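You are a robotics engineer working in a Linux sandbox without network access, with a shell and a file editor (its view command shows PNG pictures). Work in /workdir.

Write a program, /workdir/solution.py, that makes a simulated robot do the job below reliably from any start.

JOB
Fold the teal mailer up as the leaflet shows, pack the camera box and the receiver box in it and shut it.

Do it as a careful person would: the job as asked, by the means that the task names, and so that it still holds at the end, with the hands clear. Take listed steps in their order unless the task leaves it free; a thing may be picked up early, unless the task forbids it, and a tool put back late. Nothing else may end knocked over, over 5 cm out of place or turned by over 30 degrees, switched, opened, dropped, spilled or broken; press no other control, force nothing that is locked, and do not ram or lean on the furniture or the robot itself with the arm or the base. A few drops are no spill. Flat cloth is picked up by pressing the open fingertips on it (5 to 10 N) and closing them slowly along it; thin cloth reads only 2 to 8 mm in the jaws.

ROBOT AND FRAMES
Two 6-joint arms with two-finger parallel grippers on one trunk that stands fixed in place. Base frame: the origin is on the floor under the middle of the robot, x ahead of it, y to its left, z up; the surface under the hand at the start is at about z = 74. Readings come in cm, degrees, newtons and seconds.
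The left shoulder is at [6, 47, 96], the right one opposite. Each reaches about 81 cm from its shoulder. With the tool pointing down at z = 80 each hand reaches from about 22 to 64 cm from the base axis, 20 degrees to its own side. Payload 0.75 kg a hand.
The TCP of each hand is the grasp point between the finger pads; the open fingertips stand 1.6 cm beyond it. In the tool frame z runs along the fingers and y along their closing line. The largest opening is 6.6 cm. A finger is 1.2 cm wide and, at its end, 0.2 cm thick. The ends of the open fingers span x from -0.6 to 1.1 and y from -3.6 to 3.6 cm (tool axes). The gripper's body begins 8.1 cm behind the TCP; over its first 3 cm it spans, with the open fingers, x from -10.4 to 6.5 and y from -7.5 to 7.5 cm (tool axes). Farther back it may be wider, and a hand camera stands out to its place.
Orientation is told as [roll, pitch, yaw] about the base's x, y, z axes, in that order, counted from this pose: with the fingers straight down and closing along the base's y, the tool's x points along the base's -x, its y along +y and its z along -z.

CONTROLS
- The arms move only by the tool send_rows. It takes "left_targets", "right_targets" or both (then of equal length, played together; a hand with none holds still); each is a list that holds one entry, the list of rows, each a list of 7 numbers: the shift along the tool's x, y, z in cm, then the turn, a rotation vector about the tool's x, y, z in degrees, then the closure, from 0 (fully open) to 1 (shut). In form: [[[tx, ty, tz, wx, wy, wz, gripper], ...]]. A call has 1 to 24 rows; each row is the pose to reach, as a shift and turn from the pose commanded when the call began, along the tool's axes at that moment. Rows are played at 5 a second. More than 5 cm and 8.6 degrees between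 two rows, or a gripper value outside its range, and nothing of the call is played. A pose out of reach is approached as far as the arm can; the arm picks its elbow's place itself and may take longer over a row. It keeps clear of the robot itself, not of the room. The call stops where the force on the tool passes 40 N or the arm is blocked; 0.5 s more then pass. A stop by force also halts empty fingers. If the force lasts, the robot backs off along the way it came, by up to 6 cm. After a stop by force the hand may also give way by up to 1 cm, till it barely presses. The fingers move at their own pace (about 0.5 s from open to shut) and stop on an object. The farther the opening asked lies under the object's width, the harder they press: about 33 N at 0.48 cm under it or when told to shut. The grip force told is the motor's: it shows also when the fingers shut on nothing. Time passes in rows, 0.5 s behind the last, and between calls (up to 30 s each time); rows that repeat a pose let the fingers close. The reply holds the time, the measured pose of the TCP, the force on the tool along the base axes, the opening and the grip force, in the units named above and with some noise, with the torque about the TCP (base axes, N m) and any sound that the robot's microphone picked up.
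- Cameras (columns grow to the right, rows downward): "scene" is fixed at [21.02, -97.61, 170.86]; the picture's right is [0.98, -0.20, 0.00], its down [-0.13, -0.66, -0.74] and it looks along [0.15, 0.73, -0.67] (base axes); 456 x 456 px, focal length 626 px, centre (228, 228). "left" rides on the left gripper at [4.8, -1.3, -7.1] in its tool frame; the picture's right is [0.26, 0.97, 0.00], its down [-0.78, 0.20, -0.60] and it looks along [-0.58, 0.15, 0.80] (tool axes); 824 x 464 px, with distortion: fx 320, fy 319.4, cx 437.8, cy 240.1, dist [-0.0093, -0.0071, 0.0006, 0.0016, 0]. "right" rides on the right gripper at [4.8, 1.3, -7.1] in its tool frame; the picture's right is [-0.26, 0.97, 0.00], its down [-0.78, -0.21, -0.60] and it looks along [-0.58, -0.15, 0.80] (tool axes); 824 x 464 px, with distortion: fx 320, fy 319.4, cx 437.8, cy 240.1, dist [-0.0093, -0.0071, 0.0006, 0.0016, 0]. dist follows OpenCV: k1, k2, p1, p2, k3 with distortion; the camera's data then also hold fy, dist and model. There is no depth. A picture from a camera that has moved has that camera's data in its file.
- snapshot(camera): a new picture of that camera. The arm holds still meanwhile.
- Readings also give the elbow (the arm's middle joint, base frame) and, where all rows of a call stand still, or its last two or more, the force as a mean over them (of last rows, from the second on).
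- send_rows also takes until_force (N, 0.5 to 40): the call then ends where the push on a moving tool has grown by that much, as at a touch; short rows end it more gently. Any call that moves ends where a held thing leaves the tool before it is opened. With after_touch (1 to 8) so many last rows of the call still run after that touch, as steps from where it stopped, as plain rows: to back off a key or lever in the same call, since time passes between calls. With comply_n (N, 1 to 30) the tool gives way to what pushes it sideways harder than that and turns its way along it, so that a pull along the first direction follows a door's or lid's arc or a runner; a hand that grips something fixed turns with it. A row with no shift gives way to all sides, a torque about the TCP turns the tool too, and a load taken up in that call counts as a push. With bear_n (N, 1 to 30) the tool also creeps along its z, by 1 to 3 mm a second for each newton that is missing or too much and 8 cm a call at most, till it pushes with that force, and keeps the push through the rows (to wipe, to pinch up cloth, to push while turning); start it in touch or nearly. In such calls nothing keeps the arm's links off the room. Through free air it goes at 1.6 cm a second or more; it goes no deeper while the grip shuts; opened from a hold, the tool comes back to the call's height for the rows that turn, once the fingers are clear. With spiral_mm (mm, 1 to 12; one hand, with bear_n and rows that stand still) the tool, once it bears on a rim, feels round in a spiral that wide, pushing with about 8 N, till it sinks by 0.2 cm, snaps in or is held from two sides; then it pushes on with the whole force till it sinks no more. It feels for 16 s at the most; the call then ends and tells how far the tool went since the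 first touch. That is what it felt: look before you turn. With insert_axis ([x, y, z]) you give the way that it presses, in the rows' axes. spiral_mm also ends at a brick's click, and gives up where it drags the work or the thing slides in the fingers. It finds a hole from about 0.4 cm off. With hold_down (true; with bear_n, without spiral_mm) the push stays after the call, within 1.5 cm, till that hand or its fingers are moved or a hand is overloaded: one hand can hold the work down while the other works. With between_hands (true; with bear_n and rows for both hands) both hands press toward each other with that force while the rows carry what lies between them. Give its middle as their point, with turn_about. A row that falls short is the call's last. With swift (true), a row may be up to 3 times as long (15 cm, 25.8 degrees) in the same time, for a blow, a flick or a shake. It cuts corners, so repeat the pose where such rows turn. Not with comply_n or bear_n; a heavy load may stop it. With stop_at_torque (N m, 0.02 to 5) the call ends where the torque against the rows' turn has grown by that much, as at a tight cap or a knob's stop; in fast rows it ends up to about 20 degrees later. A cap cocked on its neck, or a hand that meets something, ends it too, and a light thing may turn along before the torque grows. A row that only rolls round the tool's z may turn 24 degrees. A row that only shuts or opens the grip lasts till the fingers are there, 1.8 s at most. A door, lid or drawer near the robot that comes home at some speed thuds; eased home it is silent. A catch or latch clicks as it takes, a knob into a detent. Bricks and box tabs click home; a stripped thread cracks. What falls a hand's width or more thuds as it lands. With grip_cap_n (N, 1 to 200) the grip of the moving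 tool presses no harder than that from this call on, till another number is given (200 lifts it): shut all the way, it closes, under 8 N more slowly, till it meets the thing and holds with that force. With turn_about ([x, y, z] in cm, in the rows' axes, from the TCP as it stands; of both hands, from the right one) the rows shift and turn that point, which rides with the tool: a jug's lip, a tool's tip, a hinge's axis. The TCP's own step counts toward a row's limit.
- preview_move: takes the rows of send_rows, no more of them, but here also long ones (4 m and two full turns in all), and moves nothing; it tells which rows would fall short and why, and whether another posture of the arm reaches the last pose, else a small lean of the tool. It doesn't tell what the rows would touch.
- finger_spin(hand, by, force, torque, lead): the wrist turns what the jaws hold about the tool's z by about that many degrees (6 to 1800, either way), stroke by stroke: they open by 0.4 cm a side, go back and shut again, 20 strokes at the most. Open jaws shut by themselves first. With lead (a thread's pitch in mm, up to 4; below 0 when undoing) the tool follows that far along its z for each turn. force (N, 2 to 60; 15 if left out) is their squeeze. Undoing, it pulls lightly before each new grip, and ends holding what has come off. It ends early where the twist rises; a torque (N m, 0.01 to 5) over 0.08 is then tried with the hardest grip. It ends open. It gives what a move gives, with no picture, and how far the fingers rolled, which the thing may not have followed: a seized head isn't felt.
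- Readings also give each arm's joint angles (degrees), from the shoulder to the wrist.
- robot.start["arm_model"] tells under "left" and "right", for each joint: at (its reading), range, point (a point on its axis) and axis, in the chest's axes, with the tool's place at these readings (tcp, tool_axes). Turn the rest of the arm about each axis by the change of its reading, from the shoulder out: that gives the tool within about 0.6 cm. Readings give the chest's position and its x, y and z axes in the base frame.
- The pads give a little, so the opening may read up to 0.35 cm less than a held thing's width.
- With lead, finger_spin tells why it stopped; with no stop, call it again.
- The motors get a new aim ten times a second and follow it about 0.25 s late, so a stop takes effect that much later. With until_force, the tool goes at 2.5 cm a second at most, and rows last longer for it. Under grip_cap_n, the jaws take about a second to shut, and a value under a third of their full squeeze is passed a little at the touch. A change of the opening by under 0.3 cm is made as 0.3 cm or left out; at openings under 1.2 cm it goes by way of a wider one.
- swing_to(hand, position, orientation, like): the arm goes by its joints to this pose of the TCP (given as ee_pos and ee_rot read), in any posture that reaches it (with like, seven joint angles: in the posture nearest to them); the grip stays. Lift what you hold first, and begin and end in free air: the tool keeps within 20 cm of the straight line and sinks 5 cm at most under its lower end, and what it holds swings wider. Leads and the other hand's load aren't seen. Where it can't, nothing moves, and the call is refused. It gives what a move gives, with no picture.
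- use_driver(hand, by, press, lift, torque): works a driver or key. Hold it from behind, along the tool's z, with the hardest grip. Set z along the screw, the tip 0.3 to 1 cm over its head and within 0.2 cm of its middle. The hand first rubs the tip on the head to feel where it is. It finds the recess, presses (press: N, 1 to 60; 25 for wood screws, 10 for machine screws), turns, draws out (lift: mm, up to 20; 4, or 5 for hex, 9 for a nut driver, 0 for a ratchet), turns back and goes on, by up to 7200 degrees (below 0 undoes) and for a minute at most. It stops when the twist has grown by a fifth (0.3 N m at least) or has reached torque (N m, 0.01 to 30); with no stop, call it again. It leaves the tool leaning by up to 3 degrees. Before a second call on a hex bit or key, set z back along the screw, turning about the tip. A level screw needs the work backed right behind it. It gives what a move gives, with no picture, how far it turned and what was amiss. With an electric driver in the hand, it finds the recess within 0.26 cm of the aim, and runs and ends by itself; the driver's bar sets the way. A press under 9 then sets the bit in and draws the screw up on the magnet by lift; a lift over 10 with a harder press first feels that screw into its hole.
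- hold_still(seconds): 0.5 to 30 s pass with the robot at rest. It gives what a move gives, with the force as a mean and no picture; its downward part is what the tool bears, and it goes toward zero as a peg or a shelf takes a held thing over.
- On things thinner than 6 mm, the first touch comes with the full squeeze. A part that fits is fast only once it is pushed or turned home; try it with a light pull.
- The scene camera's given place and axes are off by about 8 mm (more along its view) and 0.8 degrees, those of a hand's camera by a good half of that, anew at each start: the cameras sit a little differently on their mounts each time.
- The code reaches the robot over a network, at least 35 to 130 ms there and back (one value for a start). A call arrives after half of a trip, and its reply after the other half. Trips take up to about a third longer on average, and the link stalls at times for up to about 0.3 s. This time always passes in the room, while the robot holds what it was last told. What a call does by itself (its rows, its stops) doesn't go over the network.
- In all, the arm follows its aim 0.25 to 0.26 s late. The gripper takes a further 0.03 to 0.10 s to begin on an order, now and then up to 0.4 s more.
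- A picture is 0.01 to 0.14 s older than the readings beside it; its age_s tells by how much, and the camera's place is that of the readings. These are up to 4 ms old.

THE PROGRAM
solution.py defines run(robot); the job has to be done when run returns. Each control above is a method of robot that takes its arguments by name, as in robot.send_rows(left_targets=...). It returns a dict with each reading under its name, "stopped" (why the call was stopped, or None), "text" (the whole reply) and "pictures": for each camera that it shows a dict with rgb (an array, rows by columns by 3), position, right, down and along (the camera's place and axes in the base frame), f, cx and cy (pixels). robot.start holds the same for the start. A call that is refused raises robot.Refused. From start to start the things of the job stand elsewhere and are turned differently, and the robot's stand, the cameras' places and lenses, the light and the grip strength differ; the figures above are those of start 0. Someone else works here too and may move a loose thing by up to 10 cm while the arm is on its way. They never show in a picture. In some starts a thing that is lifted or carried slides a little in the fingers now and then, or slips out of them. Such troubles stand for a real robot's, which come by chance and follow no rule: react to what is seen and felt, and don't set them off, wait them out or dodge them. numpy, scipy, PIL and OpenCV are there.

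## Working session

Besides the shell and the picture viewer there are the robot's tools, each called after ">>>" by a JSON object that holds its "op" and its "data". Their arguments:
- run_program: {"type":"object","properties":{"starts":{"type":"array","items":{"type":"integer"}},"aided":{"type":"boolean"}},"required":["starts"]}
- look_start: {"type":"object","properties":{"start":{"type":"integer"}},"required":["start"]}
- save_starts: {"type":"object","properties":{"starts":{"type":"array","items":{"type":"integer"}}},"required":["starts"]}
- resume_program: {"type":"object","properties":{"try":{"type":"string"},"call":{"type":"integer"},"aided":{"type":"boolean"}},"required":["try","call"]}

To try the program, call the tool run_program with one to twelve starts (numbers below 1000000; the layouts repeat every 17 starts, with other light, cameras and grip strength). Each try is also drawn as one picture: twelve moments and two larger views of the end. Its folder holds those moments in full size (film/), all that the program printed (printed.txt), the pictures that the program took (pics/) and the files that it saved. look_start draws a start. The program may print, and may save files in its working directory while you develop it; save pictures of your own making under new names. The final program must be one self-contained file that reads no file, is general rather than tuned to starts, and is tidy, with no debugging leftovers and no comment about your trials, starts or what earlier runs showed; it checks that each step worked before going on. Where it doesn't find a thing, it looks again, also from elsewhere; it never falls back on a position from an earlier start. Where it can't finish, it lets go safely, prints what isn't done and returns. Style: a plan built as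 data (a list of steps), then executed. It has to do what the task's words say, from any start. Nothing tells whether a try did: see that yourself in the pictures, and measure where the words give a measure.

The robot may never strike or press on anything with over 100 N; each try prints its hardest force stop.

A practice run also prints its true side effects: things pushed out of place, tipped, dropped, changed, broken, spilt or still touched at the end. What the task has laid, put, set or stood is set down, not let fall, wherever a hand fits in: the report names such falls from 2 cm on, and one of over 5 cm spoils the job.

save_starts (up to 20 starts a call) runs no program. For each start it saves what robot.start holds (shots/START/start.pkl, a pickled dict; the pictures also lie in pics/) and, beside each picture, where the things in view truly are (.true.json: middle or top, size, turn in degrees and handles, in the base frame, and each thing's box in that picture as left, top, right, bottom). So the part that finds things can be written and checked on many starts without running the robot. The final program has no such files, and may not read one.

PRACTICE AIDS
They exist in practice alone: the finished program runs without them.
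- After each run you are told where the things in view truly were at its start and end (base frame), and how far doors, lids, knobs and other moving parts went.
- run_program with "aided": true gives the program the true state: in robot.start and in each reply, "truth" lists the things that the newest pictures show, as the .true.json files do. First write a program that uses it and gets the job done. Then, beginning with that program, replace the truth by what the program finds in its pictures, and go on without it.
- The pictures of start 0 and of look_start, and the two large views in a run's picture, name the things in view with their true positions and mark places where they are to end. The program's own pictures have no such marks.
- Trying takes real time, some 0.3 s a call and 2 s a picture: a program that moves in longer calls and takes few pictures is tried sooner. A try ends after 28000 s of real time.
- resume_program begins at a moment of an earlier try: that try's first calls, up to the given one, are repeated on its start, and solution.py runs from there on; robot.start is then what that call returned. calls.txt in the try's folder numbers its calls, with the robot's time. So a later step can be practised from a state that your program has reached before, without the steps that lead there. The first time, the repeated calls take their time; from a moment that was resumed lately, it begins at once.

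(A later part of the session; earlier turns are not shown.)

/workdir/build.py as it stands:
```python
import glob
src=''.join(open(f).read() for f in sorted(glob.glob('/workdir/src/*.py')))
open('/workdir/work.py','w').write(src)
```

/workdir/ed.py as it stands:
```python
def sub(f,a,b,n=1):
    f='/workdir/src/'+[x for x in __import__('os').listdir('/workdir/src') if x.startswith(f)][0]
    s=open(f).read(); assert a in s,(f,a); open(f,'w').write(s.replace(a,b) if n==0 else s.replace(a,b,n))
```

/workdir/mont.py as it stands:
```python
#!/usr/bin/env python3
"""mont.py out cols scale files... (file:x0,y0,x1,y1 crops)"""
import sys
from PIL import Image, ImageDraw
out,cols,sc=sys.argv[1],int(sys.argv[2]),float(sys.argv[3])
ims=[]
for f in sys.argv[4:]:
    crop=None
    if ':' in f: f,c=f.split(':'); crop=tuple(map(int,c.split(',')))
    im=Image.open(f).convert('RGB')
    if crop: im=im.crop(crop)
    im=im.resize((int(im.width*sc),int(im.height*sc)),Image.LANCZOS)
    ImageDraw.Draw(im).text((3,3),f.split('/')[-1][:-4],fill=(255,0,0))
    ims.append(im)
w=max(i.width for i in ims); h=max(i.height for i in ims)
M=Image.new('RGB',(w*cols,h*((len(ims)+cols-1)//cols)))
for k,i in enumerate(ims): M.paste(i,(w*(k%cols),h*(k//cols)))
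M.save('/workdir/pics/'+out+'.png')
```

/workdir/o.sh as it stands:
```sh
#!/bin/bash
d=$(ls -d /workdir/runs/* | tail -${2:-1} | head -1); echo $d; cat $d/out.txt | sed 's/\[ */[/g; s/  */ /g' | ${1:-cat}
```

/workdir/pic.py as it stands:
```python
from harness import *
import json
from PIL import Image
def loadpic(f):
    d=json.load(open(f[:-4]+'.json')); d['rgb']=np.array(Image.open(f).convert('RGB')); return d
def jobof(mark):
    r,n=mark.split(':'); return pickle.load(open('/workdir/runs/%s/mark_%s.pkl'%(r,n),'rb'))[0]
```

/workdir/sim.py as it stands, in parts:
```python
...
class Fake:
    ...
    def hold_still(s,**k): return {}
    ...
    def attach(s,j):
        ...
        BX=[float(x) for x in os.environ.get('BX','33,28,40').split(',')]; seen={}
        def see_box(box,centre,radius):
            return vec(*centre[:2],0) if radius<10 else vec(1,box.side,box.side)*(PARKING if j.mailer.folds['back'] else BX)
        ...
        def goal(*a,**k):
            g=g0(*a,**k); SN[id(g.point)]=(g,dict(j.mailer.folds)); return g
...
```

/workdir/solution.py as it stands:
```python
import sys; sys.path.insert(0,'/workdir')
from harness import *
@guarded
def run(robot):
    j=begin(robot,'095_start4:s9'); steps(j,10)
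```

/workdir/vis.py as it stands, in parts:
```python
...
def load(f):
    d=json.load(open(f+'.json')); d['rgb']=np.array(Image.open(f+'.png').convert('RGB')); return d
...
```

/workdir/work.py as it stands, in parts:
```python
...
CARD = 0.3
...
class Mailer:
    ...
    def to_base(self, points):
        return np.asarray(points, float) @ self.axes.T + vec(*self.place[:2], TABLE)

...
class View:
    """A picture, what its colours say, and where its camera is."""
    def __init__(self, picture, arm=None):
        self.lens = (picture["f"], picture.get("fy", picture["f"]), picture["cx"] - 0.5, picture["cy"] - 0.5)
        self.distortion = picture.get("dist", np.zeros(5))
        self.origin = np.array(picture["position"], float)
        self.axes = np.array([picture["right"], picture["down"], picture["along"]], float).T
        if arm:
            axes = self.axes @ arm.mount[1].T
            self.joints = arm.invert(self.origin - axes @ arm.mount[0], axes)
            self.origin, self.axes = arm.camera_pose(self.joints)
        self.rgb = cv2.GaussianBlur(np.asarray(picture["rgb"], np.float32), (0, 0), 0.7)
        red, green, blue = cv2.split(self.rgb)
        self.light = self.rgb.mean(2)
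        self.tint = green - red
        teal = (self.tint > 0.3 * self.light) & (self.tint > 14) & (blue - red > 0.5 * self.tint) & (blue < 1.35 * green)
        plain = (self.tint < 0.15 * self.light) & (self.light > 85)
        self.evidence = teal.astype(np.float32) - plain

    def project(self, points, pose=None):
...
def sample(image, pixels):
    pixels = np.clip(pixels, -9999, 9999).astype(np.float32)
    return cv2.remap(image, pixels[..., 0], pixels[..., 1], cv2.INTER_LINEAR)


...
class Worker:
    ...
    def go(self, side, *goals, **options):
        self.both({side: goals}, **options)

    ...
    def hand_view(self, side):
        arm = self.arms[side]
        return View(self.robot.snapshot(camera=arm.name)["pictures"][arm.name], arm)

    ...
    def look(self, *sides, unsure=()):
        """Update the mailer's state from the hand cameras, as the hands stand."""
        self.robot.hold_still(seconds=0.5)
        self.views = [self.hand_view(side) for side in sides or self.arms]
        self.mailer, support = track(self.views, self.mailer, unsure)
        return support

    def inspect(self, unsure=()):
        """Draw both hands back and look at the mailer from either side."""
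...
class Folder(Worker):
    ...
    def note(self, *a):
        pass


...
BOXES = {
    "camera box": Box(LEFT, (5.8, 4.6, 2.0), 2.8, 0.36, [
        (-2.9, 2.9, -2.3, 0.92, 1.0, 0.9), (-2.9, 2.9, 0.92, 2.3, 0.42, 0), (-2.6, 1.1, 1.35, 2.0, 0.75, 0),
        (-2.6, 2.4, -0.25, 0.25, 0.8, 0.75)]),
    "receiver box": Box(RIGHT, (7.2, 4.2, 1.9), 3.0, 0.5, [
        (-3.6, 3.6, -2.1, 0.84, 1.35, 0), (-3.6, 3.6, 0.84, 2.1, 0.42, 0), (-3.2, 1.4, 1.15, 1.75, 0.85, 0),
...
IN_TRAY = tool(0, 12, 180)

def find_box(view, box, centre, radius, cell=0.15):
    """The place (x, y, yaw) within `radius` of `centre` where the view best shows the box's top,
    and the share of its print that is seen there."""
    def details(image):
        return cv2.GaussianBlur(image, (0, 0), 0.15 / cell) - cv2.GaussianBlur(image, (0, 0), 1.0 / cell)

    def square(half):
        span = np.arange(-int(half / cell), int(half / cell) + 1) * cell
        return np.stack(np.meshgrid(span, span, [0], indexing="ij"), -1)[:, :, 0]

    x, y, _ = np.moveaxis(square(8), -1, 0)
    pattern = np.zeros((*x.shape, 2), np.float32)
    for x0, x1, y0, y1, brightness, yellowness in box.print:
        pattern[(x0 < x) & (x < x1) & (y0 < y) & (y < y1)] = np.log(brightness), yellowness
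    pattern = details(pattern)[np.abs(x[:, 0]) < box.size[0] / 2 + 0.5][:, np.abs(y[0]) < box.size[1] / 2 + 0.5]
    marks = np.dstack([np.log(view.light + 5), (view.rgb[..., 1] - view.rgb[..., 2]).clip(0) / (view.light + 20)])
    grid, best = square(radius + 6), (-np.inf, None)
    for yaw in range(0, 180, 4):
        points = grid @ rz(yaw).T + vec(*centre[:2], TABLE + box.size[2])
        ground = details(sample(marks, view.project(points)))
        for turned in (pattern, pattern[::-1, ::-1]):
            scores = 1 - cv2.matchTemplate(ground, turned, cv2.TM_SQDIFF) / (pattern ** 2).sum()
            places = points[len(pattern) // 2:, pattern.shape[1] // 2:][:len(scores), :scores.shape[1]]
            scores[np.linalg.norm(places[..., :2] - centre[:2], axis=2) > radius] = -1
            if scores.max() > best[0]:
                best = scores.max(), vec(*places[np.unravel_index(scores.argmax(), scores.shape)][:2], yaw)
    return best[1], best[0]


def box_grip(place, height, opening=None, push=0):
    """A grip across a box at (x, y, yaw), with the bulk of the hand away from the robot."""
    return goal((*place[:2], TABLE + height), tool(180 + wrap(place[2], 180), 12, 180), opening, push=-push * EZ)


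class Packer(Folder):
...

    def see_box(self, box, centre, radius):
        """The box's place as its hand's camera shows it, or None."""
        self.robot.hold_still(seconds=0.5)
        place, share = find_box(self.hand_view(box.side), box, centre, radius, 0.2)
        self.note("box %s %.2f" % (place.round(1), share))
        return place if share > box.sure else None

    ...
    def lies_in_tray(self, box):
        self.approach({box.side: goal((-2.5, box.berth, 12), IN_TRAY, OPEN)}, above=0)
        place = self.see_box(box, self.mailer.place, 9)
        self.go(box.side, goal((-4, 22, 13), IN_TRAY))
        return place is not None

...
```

>>> {"op": "resume_program", "data": {"try": "095_start4", "call": 263, "aided": true}}

```text
start 4: the program ran to its end; ended at 854 s after 156 calls; force stops 0; side effects: none; picture: runs/098_start4/film.png
truly, at the start (base frame, cm): teal mailer middle [39.2, 18.1, 74.1], turned -53.0 degrees; camera box middle [36.1, 41.1, 75.0], turned 19.0 degrees; teal mailer inside top [39.6, 18.3, 74.3], turned -53.0 degrees; receiver box middle [38.5, -27.2, 74.9], turned 18.0 degrees; teal mailer right front ear middle [39.3, 3.7, 74.1], turned to -0.0 degrees (shut 90.0, open 0.0); teal mailer left back ear middle [39.2, 32.5, 74.1], turned to 0.0 degrees (shut 90.0, open 0.0); teal mailer left lid wing middle [46.8, 37.0, 74.1], turned to 0.0 degrees (shut 90.0, open 0.0); teal mailer front wall middle [32.3, 12.7, 74.1], turned to 0.0 degrees (shut 90.0, open 0.0); teal mailer left wall top middle [29.5, 30.8, 74.1], turned to 0.0 degrees (shut 90.0, open 0.0); teal mailer left outer wall middle [31.7, 28.0, 74.1], turned to -0.0 degrees (shut 90.0, open 0.0); teal mailer left inner wall middle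 [27.5, 33.5, 74.1], turned to 0.0 degrees (shut 90.0, open 0.0); teal mailer lid middle [53.1, 28.6, 74.1], turned to -0.0 degrees (shut 90.0, open 0.0); teal mailer back wall middle [46.2, 23.4, 74.1], turned to -0.0 degrees (shut 90.0, open 0.0); teal mailer right outer wall middle [46.8, 8.1, 74.1], turned to -0.0 degrees (shut 90.0, open 0.0); teal mailer right wall top middle [48.9, 5.3, 74.1], turned to 0.0 degrees (shut 90.0, open 0.0); teal mailer tuck flap middle [59.7, 33.7, 74.1], turned to -0.0 degrees (shut 90.0, open 0.0)
truly, at the end (base frame, cm): teal mailer middle [39.6, -0.2, 74.1], turned -90.0 degrees; camera box middle [40.0, 2.9, 75.3], turned -180.0 degrees; teal mailer inside top [40.0, -0.2, 74.3], turned -90.0 degrees; receiver box middle [35.3, -43.5, 74.9], turned 2.0 degrees; teal mailer left lid wing middle [45.5, 10.3, 86.0], turned to 0.0 degrees (shut 90.0, open 0.0); teal mailer left wall top middle [39.7, 8.9, 80.4], turned to 91.8 degrees (shut 90.0, open 0.0); teal mailer left outer wall middle [39.7, 9.2, 77.3], turned to 89.6 degrees (shut 90.0, open 0.0); teal mailer left inner wall middle [39.7, 8.5, 77.3], turned to 87.5 degrees (shut 90.0, open 0.0); teal mailer lid middle [45.5, -0.2, 85.9], turned to -0.3 degrees (shut 90.0, open 0.0); teal mailer front wall middle [34.0, -0.1, 77.3], turned to 89.3 degrees (shut 90.0, open 0.0); teal mailer tuck flap middle [45.6, -0.2, 94.2], turned to -0.0 degrees (shut 90.0, open 0.0); teal mailer right lid wing middle [45.4, -10.7, 86.0], turned to 0.1 degrees (shut 90.0, open 0.0); teal mailer back wall middle [45.3, -0.2, 77.3], turned to 89.3 degrees (shut 90.0, open 0.0); teal mailer right wall top middle [39.6, -9.2, 80.4], turned to 93.4 degrees (shut 90.0, open 0.0); teal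 mailer right outer wall middle [39.6, -9.5, 77.3], turned to 89.6 degrees (shut 90.0, open 0.0); teal mailer right inner wall middle [39.6, -8.8, 77.3], turned to 86.0 degrees (shut 90.0, open 0.0)
truly, parts that move: teal mailer right front ear turns from 90 (shut) to 0 (open) degrees: -0 at the start, -0 to 90.1 on the way, 89.5 at the end; teal mailer left back ear turns from 90 (shut) to 0 (open) degrees: 0 at the start, 0 to 90.5 on the way, 89.5 at the end; teal mailer left lid wing turns from 90 (shut) to 0 (open) degrees: 0 at the start, 0 to 0 on the way, 0 at the end; teal mailer front wall turns from 90 (shut) to 0 (open) degrees: 0 at the start, 0 to 89.3 on the way, 89.3 at the end; teal mailer left wall top turns from 90 (shut) to 0 (open) degrees: 0 at the start, -0.2 to 94.4 on the way, 91.8 at the end; teal mailer left outer wall turns from 90 (shut) to 0 (open) degrees: -0 at the start, -0 to 90.4 on the way, 89.6 at the end; teal mailer left inner wall turns from 90 (shut) to 0 (open) degrees: 0 at the start, 0 to 110.4 on the way, 87.5 at the end; teal mailer lid turns from 90 (shut) to 0 (open) degrees: -0 at the start, -0.3 to -0 on the way, -0.3 at the end
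```

```bash
cd /workdir; ./o.sh | grep -v "bend\|lift\|wing (" | cut -c1-130
```

```text
/workdir/runs/098_start4
## 10 roll the left wall over its ears
270 at l tip[-1.7 22.4 0.1] e[-0.2 -0. 0.1] F[-4 16 2] w6.61/0 Li=0 B=84 M=(37.1,-0.3,74.1,2.0,0)
271 arc l tip[-1.8 19.8 5.1] e[-0.3 0.2 -0.5] F[0 3 -4] w6.61/0 Lt=15 Lo=2 Li=36
277 off l tip[-1.5 23.3 0.5] e[0. 0.1 -0.1] F[-4 2 3] w6.58/0 Lt=2 Lo=0 Li=14
278 under l tip[-1.5 21.7 0.7] e[-0. 0.1 -0.1] F[-3 2 4] w6.58/0 
290 shut l tip[-4.1 6.6 6.8] e[-0.3 0.2 -0.4] F[-1 0 4] w0.00/23 LBe=88 Lo=82 Li=28 LFe=89
292 over r tip[-0.7 -3.8 5.2] e[-0.3 -0.1 0.1] F[4 -7 1] w0.00/22 LBe=89 Lt=75 Lo=83 Li=38
293 left l tip[-3.8 15.5 10. ] e[0. 0.1 -0.2] F[5 -3 -5] w0.00/23 Lt=76 Li=37
300 back l tip[-1.1 9. 6.1] e[0.1 0.2 -0.2] F[-5 4 3] w4.58/0 LBe=88 Lt=77 Lo=84 Li=34 M=(37.2,-0.3,74.1,2.0,0)
301 push r tip[0.2 -5.6 2. ] e[0. 0.3 -0.1] F[-4 7 3] w0.00/22 LBe=90 Lt=92 Lo=89 Li=56 B=84 M=(37.7,0.0,74.1,0.0,0)
302 home r tip[0.2 -6.9 1.9] e[-0.1 0.1 0.3] F[-6 12 5] w0.00/24 Li=72 M=(37.7,-0.2,74.1,-1.0,0)
303 home r tip[0.7 -7.3 1.9] e[0.4 0.4 0.4] F[-7 18 5] w0.00/23 Lt=86 Lo=90 Li=77 LFe=90 M=(38.0,0.2,74.1,-3.0,0)
304 home r tip[0.8 -7.9 2. ] e[0.5 0.2 0.6] F[-6 17 5] w0.00/23 Lt=73 Li=97 M=(38.0,0.2,74.1,-2.0,0)
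305 home r tip[0.3 -8.4 2.1] e[0. -0.1 0.6] F[-5 16 4] w0.00/22 Lt=70 Li=110 M=(37.8,0.1,74.2,-1.0,0)
306 press l tip[-1.4 8.8 5.4] e[-0.2 -0. -0.3] F[0 5 5] w4.61/2 Lt=72 Li=108 M=(37.7,0.0,74.2,-1.0,0)
 NOTE 307 heard : click, click
307 press l tip[-1.4 8.8 5.2] e[-0.1 0. -0.1] F[-1 7 15] w4.73/6 F=88 Lt=84 Li=96 B=87 M=(37.8,0.1,74.1,0.0,0)
308 press l tip[-1.4 8.8 5.1] e[-0.1 0. -0.1] F[-1 6 22] w4.78/7 Lt=94 Li=86 M=(37.8,0.1,74.2,0.0,0)
309 press l tip[-1.4 8.8 5. ] e[-0.1 0. -0.1] F[-1 5 27] w4.78/8 
311 free r tip[-0. -5.7 1.9] e[-0.2 0.2 -0.2] F[6 -9 -6] w0.00/23 B=88 M=(37.7,0.1,74.2,-1.0,0)
312 off Lt=93 M=(37.5,0.2,74.1,-2.0,0)
314 clear 
318 look [37.7 0.5 -1.7] d [0.2 0.3 0.3] n 419 F=87/88 B=88/88 LFe=92/90 LBe=89/90 Lo=89/90 Lt=90/93 Li=90/86 RFe=87/83 RBe=88/84 
MARK s10 call 318 t=0 Lo=90 Lt=93 Li=86 LFe=90 RFe=83 LBe=90 RBe=84 F=88 B=88
## 11 roll the right wall over its ears
330 at r tip[-1.6 22.6 0.1] e[-0. 0.2 0. ] F[-3 15 2] w6.61/1 M=(37.4,0.2,74.1,-2.0,0)
331 arc r tip[-1.7 20.1 5.1] e[-0.2 0.5 -0.4] F[1 4 -3] w6.61/1 Rt=16 Ri=39
337 off r tip[-1.4 23.3 0.6] e[0. 0.1 0. ] F[-5 2 3] w6.58/0 Rt=2 Ri=15
338 under r tip[-1.7 21.7 0.8] e[-0.2 0.1 -0. ] F[-4 2 4] w6.58/0 
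350 shut r tip[-4.1 6.5 7. ] e[-0.3 0.1 -0.3] F[2 -1 5] w0.00/25 RFe=89 Ro=84 RBe=89 Ri=33
352 over l tip[-0.6 -3.8 5.4] e[-0.2 -0.1 0.3] F[1 -3 3] w0.00/25 Rt=77 M=(37.6,0.2,74.1,-2.0,0)
353 left r tip[-3.9 15.4 10.2] e[-0.1 0. -0.1] F[5 -4 -6] w0.00/26 Ro=85
358 back r tip[-1.3 9.1 6.2] e[-0.1 0.3 -0.1] F[-4 4 4] w4.58/1 Ro=87 Ri=32 M=(37.7,0.2,74.1,-2.0,0)
359 push l tip[0.3 -5.6 2.1] e[0.1 0.3 0. ] F[-3 5 4] w0.00/25 Ro=89 Rt=98 Ri=46 M=(38.2,0.1,74.1,0.0,0)
360 home l tip[0.4 -6.9 1.9] e[0.1 0.1 0.3] F[-6 12 5] w0.00/25 Ri=63 M=(38.2,0.4,74.1,2.0,0)
361 home l tip[0.8 -7.3 2. ] e[0.5 0.3 0.5] F[-6 16 6] w0.00/26 RFe=90 Ro=90 Rt=94 RBe=90 Ri=68 M=(38.5,0.0,74.1,3.0,0)
362 home l tip[1. -7.7 2. ] e[0.7 0.4 0.6] F[-7 19 8] w0.00/25 Rt=87 Ri=77 M=(38.6,-0.2,74.1,4.0,0)
363 home l tip[1.1 -8. 2.2] e[0.8 0.4 0.7] F[-5 17 5] w0.00/25 Rt=78 Ri=89 M=(38.7,-0.2,74.1,3.0,0)
364 home l tip[0.4 -8.8 2.3] e[0.1 -0.2 0.8] F[-3 16 4] w0.00/25 Rt=70 Ri=110 M=(38.2,0.1,74.2,1.0,0)
365 press r tip[-1.6 8.9 5.5] e[-0.4 0.1 -0.3] F[-3 6 5] w4.61/2 Rt=80 Ri=101 M=(38.0,0.1,74.2,1.0,1)
 NOTE 366 heard : click, click
366 press r tip[-1.5 8.9 5.3] e[-0.2 0.1 -0.1] F[-2 5 15] w4.70/4 F=89 B=89 Rt=88 Ri=92 M=(38.1,0.1,74.1,1.0,0)
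367 press r tip[-1.5 8.8 5.2] e[-0.2 0. 0. ] F[-2 8 23] w4.76/6 Rt=94 Ri=86
368 press r tip[-1.5 8.9 5.1] e[-0.2 0. 0.1] F[-3 8 28] w4.76/7 
370 free l tip[0. -5.7 1.8] e[-0.2 0.2 -0.3] F[6 -7 -5] w0.00/24 
371 off Rt=93 M=(37.8,0.1,74.1,2.0,0)
373 clear 
377 look [38. 0.4 2.7] d [0.2 0.3 0.7] n 435 F=88/89 B=89/89 LFe=94/90 LBe=89/90 Lo=89/90 Lt=90/93 Li=90/86 RFe=92/90 RBe=89/90 Ro
MARK s11 call 377 t=0 Lo=90 Lt=93 Li=86 Ro=90 Rt=93 Ri=86 LFe=90 RFe=90 LBe=90 RBe=90 F=89 B=89
## 12 set the tray square
380 grip l tip[-2.1 9.1 5. ] e[-0.1 0.1 -0. ] F[-1 0 5] w0.87/19 Li=87 M=(37.7,0.2,74.2,2.0,0)
382 shifted l tip[-2.1 9.2 10.7] e[-0.1 0.2 -0.3] F[1 -1 -5] w2.99/0 Lt=92 Li=88 M=(39.6,-0.2,74.1,0.0,0)
386 look [39.8 0.2 -0.1] d [0.2 0.4 -0.1] n 418 F=88/89 B=89/89 LFe=96/90 LBe=86/90 Lo=88/90 Lt=91/92 Li=90/88 RFe=94/90 RBe=86/90
MARK s12 call 386 t=0 Lo=90 Lt=92 Li=88 Ro=90 Rt=93 Ri=86 LFe=90 RFe=90 LBe=90 RBe=90 F=89 B=89
## 13 pack the camera box
389 box [36.2 41.3 20. ] 0.70 
392 box [36.2 41.3 20. ] 0.90 
396 grip l tip[-3.6 41. 0.5] e[0.1 -0.1 0. ] F[-3 1 2] w4.49/25 
409 down l tip[0.2 2.9 1.3] e[-0. 0.1 0.5] F[-6 8 14] w4.49/25 
418 box [41.2 -6.2 0. ] 0.15 
EXC Trouble('the camera box is not seen in the tray') [('run', 5), ('steps', 97), ('pack', 1116)]
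```

```bash
cd /workdir && ls runs/098_start4/pics | tail -8; python3 mont.py a 2 0.8 $(ls runs/098_start4/pics/*.png | tail -4)
```

```text
436_right.json
436_right.png
439_left.json
439_left.png
442_left.json
442_left.png
469_left.json
469_left.png
```

View /workdir/pics/a.png

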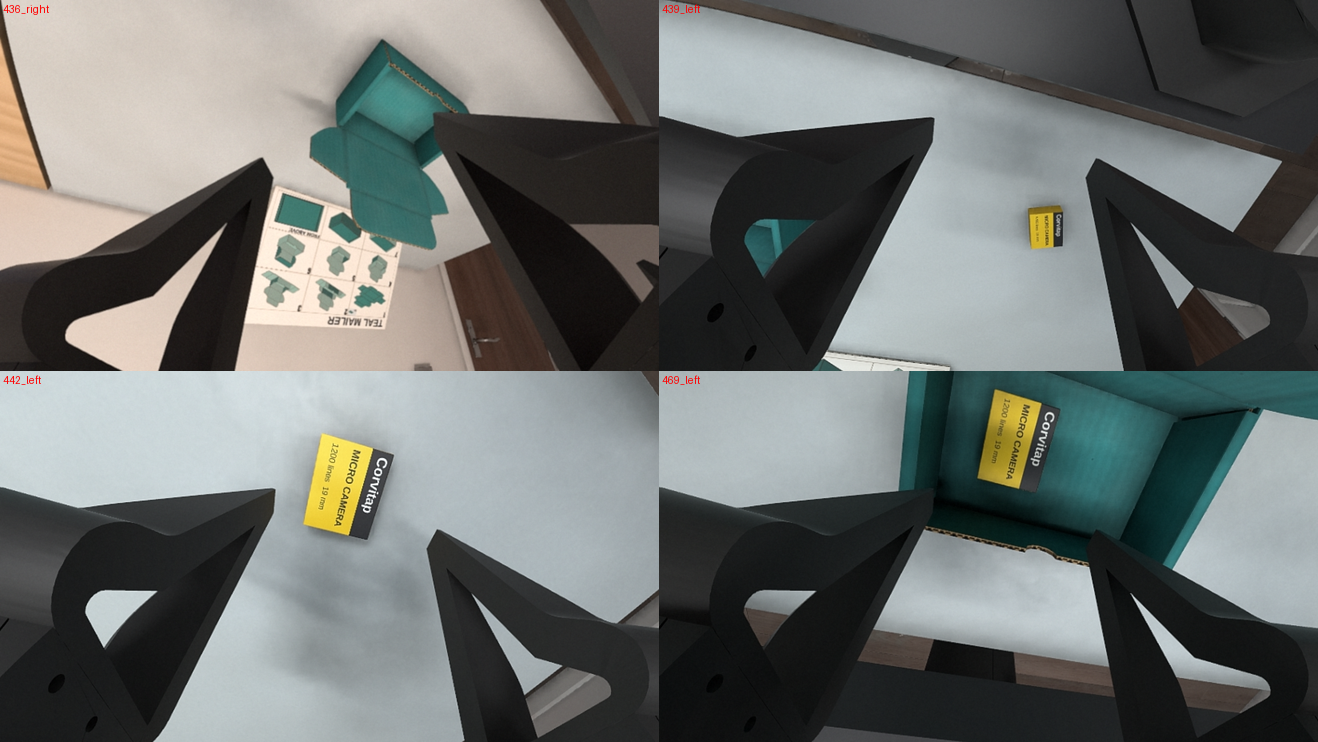

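```bash
cd /workdir && python3 - <<'E'
from ed import sub
sub('f','''def find_box(view, box, centre, radius, cell=0.15):
    """The place (x, y, yaw) within `radius` of `centre` where the view best shows the box's top,
    and the share of its print that is seen there."""''','''def find_box(view, box, centre, radius, ground=1.0, cell=0.2):
    """The place (x, y, yaw) within `radius` of `centre` where the view best shows the box's top on a
    ground of that brightness, and the share of its print that is seen there."""''')
sub('f',"pattern = np.zeros((*x.shape, 2), np.float32)","pattern = np.full((*x.shape, 2), (np.log(ground), 0), np.float32)")
sub('f',"ground = details(sample(marks","seen = details(sample(marks")
sub('f',"matchTemplate(ground,","matchTemplate(seen,")
sub('f',"def see_box(self, box, centre, radius):","def see_box(self, box, centre, radius, ground=1.0):")
sub('f',"centre, radius, 0.2)","centre, radius, ground)")
sub('f',"self.see_box(box, self.mailer.place, 9)","self.see_box(box, self.mailer.place, 9, 0.4)")
sub('f',"goal((-2.5, box.berth, 12)","goal((-1.5, box.berth, 12)")
E
python3 build.py; sed -i 's/def see_box(box,centre,radius):/def see_box(box,centre,radius,*a):/' sim.py; python3 - <<'E'
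from pic import *
j=jobof('098_start4:s12'); v=View(loadpic('runs/098_start4/pics/469_left.png'),j['arms'][1])
for g in (.3,.4,.5): print(g,[find_box(v,b,j['mailer'].place,9,g) for b in BOXES.values()])
E
sed -i "s/095_start4:s9'); steps(j,10)/098_start4:s12'); steps(j,13)/" solution.py; cat solution.py
```

```text
0.3 [(array([40.03,  3.16,  0.  ]), np.float32(0.72901845)), (array([37.37, -3.73, 92.  ]), np.float32(0.39809006))]
0.4 [(array([40.03,  3.16,  0.  ]), np.float32(0.69546235)), (array([37.36, -3.53, 92.  ]), np.float32(0.3553518))]
0.5 [(array([40.03,  3.16,  0.  ]), np.float32(0.5953545)), (array([41.03, -5.04,  0.  ]), np.float32(0.2829609))]
import sys; sys.path.insert(0,'/workdir')
from harness import *
@guarded
def run(robot):
    j=begin(robot,'098_start4:s12'); steps(j,13)
```

>>> {"op": "resume_program", "data": {"try": "098_start4", "call": 386, "aided": true}}

```text
start 4: the program ran to its end; ended at 904 s after 64 calls; force stops 0; side effects: none; picture: runs/099_start4/film.png
truly, at the start (base frame, cm): teal mailer middle [39.2, 18.1, 74.1], turned -53.0 degrees; camera box middle [36.1, 41.1, 75.0], turned 19.0 degrees; teal mailer inside top [39.6, 18.3, 74.3], turned -53.0 degrees; receiver box middle [38.5, -27.2, 74.9], turned 18.0 degrees; teal mailer right front ear middle [39.3, 3.7, 74.1], turned to -0.0 degrees (shut 90.0, open 0.0); teal mailer left back ear middle [39.2, 32.5, 74.1], turned to 0.0 degrees (shut 90.0, open 0.0); teal mailer left lid wing middle [46.8, 37.0, 74.1], turned to 0.0 degrees (shut 90.0, open 0.0); teal mailer front wall middle [32.3, 12.7, 74.1], turned to 0.0 degrees (shut 90.0, open 0.0); teal mailer left wall top middle [29.5, 30.8, 74.1], turned to 0.0 degrees (shut 90.0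, open 0.0); teal mailer left outer wall middle [31.7, 28.0, 74.1], turned to -0.0 degrees (shut 90.0, open 0.0); teal mailer left inner wall middle [27.5, 33.5, 74.1], turned to 0.0 degrees (shut 90.0, open 0.0); teal mailer lid middle [53.1, 28.6, 74.1], turned to -0.0 degrees (shut 90.0, open 0.0); teal mailer back wall middle [46.2, 23.4, 74.1], turned to -0.0 degrees (shut 90.0, open 0.0); teal mailer right outer wall middle [46.8, 8.1, 74.1], turned to -0.0 degrees (shut 90.0, open 0.0); teal mailer right wall top middle [48.9, 5.3, 74.1], turned to 0.0 degrees (shut 90.0, open 0.0); teal mailer tuck flap middle [59.7, 33.7, 74.1], turned to -0.0 degrees (shut 90.0, open 0.0)
truly, at the end (base frame, cm): teal mailer middle [39.7, -0.2, 74.1], turned -91.0 degrees; camera box middle [39.8, 3.1, 75.3], turned 179.0 degrees; teal mailer inside top [40.1, -0.2, 74.3], turned -91.0 degrees; receiver box middle [40.1, -3.1, 75.2], turned -178.0 degrees; teal mailer right lid wing middle [45.4, -10.8, 86.0], turned to 0.1 degrees (shut 90.0, open 0.0); teal mailer right wall top middle [39.6, -9.2, 80.4], turned to 93.4 degrees (shut 90.0, open 0.0); teal mailer right outer wall middle [39.6, -9.6, 77.3], turned to 89.6 degrees (shut 90.0, open 0.0); teal mailer right inner wall middle [39.6, -8.8, 77.3], turned to 86.0 degrees (shut 90.0, open 0.0); teal mailer right back ear middle [42.8, -9.2, 77.2], turned to 89.5 degrees (shut 90.0, open 0.0); teal mailer lid middle [45.5, -0.3, 85.9], turned to -0.3 degrees (shut 90.0, open 0.0); teal mailer front wall middle [34.0, -0.1, 77.3], turned to 89.3 degrees (shut 90.0, open 0.0); teal mailer tuck flap middle [45.7, -0.3, 94.2], turned to -0.0 degrees (shut 90.0, open 0.0); teal mailer back wall middle [45.4, -0.3,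 77.3], turned to 89.3 degrees (shut 90.0, open 0.0); teal mailer left wall top middle [39.8, 8.8, 80.4], turned to 91.8 degrees (shut 90.0, open 0.0); teal mailer left inner wall middle [39.8, 8.4, 77.3], turned to 87.5 degrees (shut 90.0, open 0.0); teal mailer left front ear middle [36.6, 8.8, 77.2], turned to 89.5 degrees (shut 90.0, open 0.0)
truly, parts that move: teal mailer right front ear turns from 90 (shut) to 0 (open) degrees: -0 at the start, -0 to 90.1 on the way, 89.5 at the end; teal mailer left back ear turns from 90 (shut) to 0 (open) degrees: 0 at the start, 0 to 90.5 on the way, 89.5 at the end; teal mailer left lid wing turns from 90 (shut) to 0 (open) degrees: 0 at the start, 0 to 0 on the way, 0 at the end; teal mailer front wall turns from 90 (shut) to 0 (open) degrees: 0 at the start, 0 to 89.3 on the way, 89.3 at the end; teal mailer left wall top turns from 90 (shut) to 0 (open) degrees: 0 at the start, -0.2 to 94.4 on the way, 91.8 at the end; teal mailer left outer wall turns from 90 (shut) to 0 (open) degrees: -0 at the start, -0 to 90.4 on the way, 89.6 at the end; teal mailer left inner wall turns from 90 (shut) to 0 (open) degrees: 0 at the start, 0 to 110.4 on the way, 87.5 at the end; teal mailer lid turns from 90 (shut) to 0 (open) degrees: -0 at the start, -0.3 to -0 on the way, -0.3 at the end
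```

```bash
cd /workdir; ./o.sh | grep -v "^[0-9]* [lr] tip" | cut -c1-150
```

```text
/workdir/runs/099_start4
## 13 pack the camera box
389 box [36.2 41.3 20. ] 0.69 
392 box [36.2 41.3 20. ] 0.89 
396 grip l tip[-3.7 41. 0.4] e[-0. -0.1 -0. ] F[-2 0 6] w4.49/26 
407 down l tip[0. 3.1 0.7] e[-0.2 0.3 -0.1] F[-2 5 8] w4.49/26 M=(39.7,-0.3,74.1,0.0,0)
415 box [39.8 3.4 0. ] 0.83 M=(39.7,-0.2,74.1,-1.0,0)
MARK s13 call 418 t=857 Lo=90 Lt=92 Li=88 Ro=90 Rt=93 Ri=86 LFe=90 RFe=90 LBe=90 RBe=90 F=89 B=89
## 14 pack the receiver box
421 box [35.8 -43.2 0. ] 0.74 
424 box [35.8 -43.2 0. ] 0.77 
429 grip r tip[-3.8 43.4 0.6] e[0.1 -0. 0.1] F[0 0 4] w4.06/21 
440 down r tip[0.1 3.3 0.7] e[-0.1 0.3 -0. ] F[1 -2 9] w4.06/20 
449 box [40.2 -2.8 0. ] 0.46 
EXC Trouble('the receiver box is not seen in the tray') [('run', 5), ('steps', 97), ('pack', 1116)]
```

```bash
cd /workdir && f=$(ls runs/099_start4/pics/*.png | tail -1); python3 mont.py a 1 0.8 $f; python3 - <<E
from pic import *
j=jobof('098_start4:s12'); v=View(loadpic('$f'),j['arms'][-1])
for g in (.2,.25,.3,.4,.5): print(g,[find_box(v,b,j['mailer'].place,9,g) for b in BOXES.values()])
E
```

```text
0.2 [(array([39.83,  3.56,  0.  ]), np.float32(0.64527106)), (array([40.24, -2.82,  4.  ]), np.float32(0.521847))]
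0.25 [(array([39.83,  3.56,  0.  ]), np.float32(0.6930754)), (array([40.24, -2.82,  4.  ]), np.float32(0.5344507))]
0.3 [(array([39.83,  3.56,  0.  ]), np.float32(0.7231964)), (array([40.24, -2.82,  4.  ]), np.float32(0.5282172))]
0.4 [(array([39.83,  3.56,  0.  ]), np.float32(0.73002714)), (array([40.23, -2.84,  0.  ]), np.float32(0.4611833))]
0.5 [(array([39.83,  3.56,  0.  ]), np.float32(0.67348576)), (array([40.03, -2.84,  0.  ]), np.float32(0.3095585))]
```

View /workdir/pics/a.png

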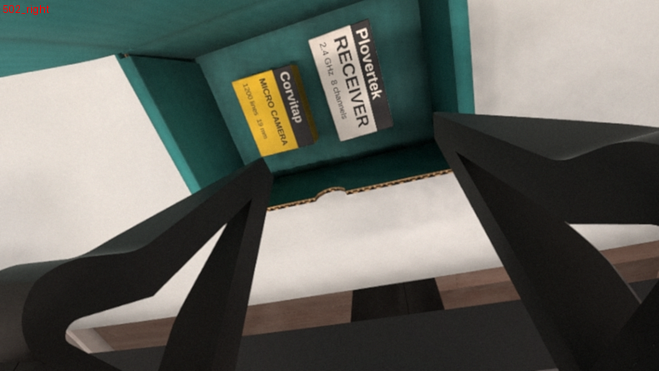

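```bash
cd /workdir && python3 - <<'E'
from ed import sub
sub('c','''        self.tint = green - red
''','''        self.tint = green - red
        self.yellow = (green - blue).clip(0) / (self.light + 20)
''')
sub('f','''def find_box(view, box, centre, radius, ground=1.0, cell=0.2):
    """The place (x, y, yaw) within `radius` of `centre` where the view best shows the box's top on a
    ground of that brightness, and the share of its print that is seen there."""''','''def find_box(view, box, centre, radius, cell=0.2):
    """The place (x, y, yaw) within `radius` of `centre` where the view best shows the box's top,
    and the share of its print that is seen there."""''')
sub('f',"pattern = np.full((*x.shape, 2), (np.log(ground), 0), np.float32)","pattern = np.zeros((*x.shape, 2), np.float32)")
sub('f',"(view.rgb[..., 1] - view.rgb[..., 2]).clip(0) / (view.light + 20)","view.yellow")
sub('f',"def see_box(self, box, centre, radius, ground=1.0):","def see_box(self, box, centre, radius):")
sub('f',"centre, radius, ground)","centre, radius)")
sub('f','''def box_grip(''','''def area_in_tray(view, box, mailer, cell=0.25):
    """How many square centimetres of the box's own colour the view shows within the tray."""
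    grid = np.stack(np.meshgrid(np.arange(-5, 5, cell), np.arange(-8, 8, cell), [CARD + box.size[2]]), -1)[:, :, 0]
    pixels = view.project(mailer.to_base(grid))
    light, tint, yellow = (sample(image, pixels) for image in (view.light, view.tint, view.yellow))
    return ((light > 60) & (tint < 0.15 * light) & (np.abs(yellow - box.print[0][5]) < 0.35)).sum() * cell ** 2


def box_grip(''')
sub('f','''        place = self.see_box(box, self.mailer.place, 9, 0.4)
        self.go(box.side, goal((-4, 22, 13), IN_TRAY))
        return place is not None
''','''        self.robot.hold_still(seconds=0.5)
        area = area_in_tray(self.hand_view(box.side), box, self.mailer)
        self.note("area %.1f" % area)
        self.go(box.side, goal((-4, 22, 13), IN_TRAY))
        return area > 5
''')
E
python3 build.py; python3 - <<'E'
from pic import *
j=jobof('098_start4:s12'); import glob
for f,s in (('runs/098_start4/pics/469_left.png',1),(sorted(glob.glob('runs/099_start4/pics/*.png'))[-1],-1)):
    v=View(loadpic(f),j['arms'][s]); print([area_in_tray(v,b,j['mailer']) for b in BOXES.values()])
    print(v.yellow[v.yellow>.3].mean())
import pickle
for r in ('091','092','093','094'):
  for f in sorted(glob.glob('runs/%s_start6/look_*.pkl'%r)):
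    d=pickle.load(open(f,'rb')); print(f,len(d['views']),{k:round(d['A'][k]) for k in ('Lid','T','Lw','Rw')})
E
```

```text
[np.float64(17.75), np.float64(4.5)]
0.6807796
[np.float64(16.375), np.float64(28.0)]
0.63383716
runs/091_start6/look_464.pkl 2 {'Lid': 22, 'T': 46, 'Lw': 79, 'Rw': 79}
runs/091_start6/look_468.pkl 2 {'Lid': 22, 'T': 46, 'Lw': 79, 'Rw': 79}
runs/092_start6/look_459.pkl 2 {'Lid': 23, 'T': 56, 'Lw': 59, 'Rw': 53}
runs/092_start6/look_463.pkl 2 {'Lid': 23, 'T': 56, 'Lw': 59, 'Rw': 53}
runs/093_start6/look_460.pkl 2 {'Lid': 23, 'T': 58, 'Lw': 53, 'Rw': 52}
runs/093_start6/look_464.pkl 2 {'Lid': 23, 'T': 58, 'Lw': 53, 'Rw': 52}
runs/094_start6/look_438.pkl 1 {'Lid': 43, 'T': 56, 'Lw': 89, 'Rw': 88}
runs/094_start6/look_461.pkl 2 {'Lid': 92, 'T': 88, 'Lw': 89, 'Rw': 89}
runs/094_start6/look_465.pkl 2 {'Lid': 92, 'T': 88, 'Lw': 89, 'Rw': 89}
```

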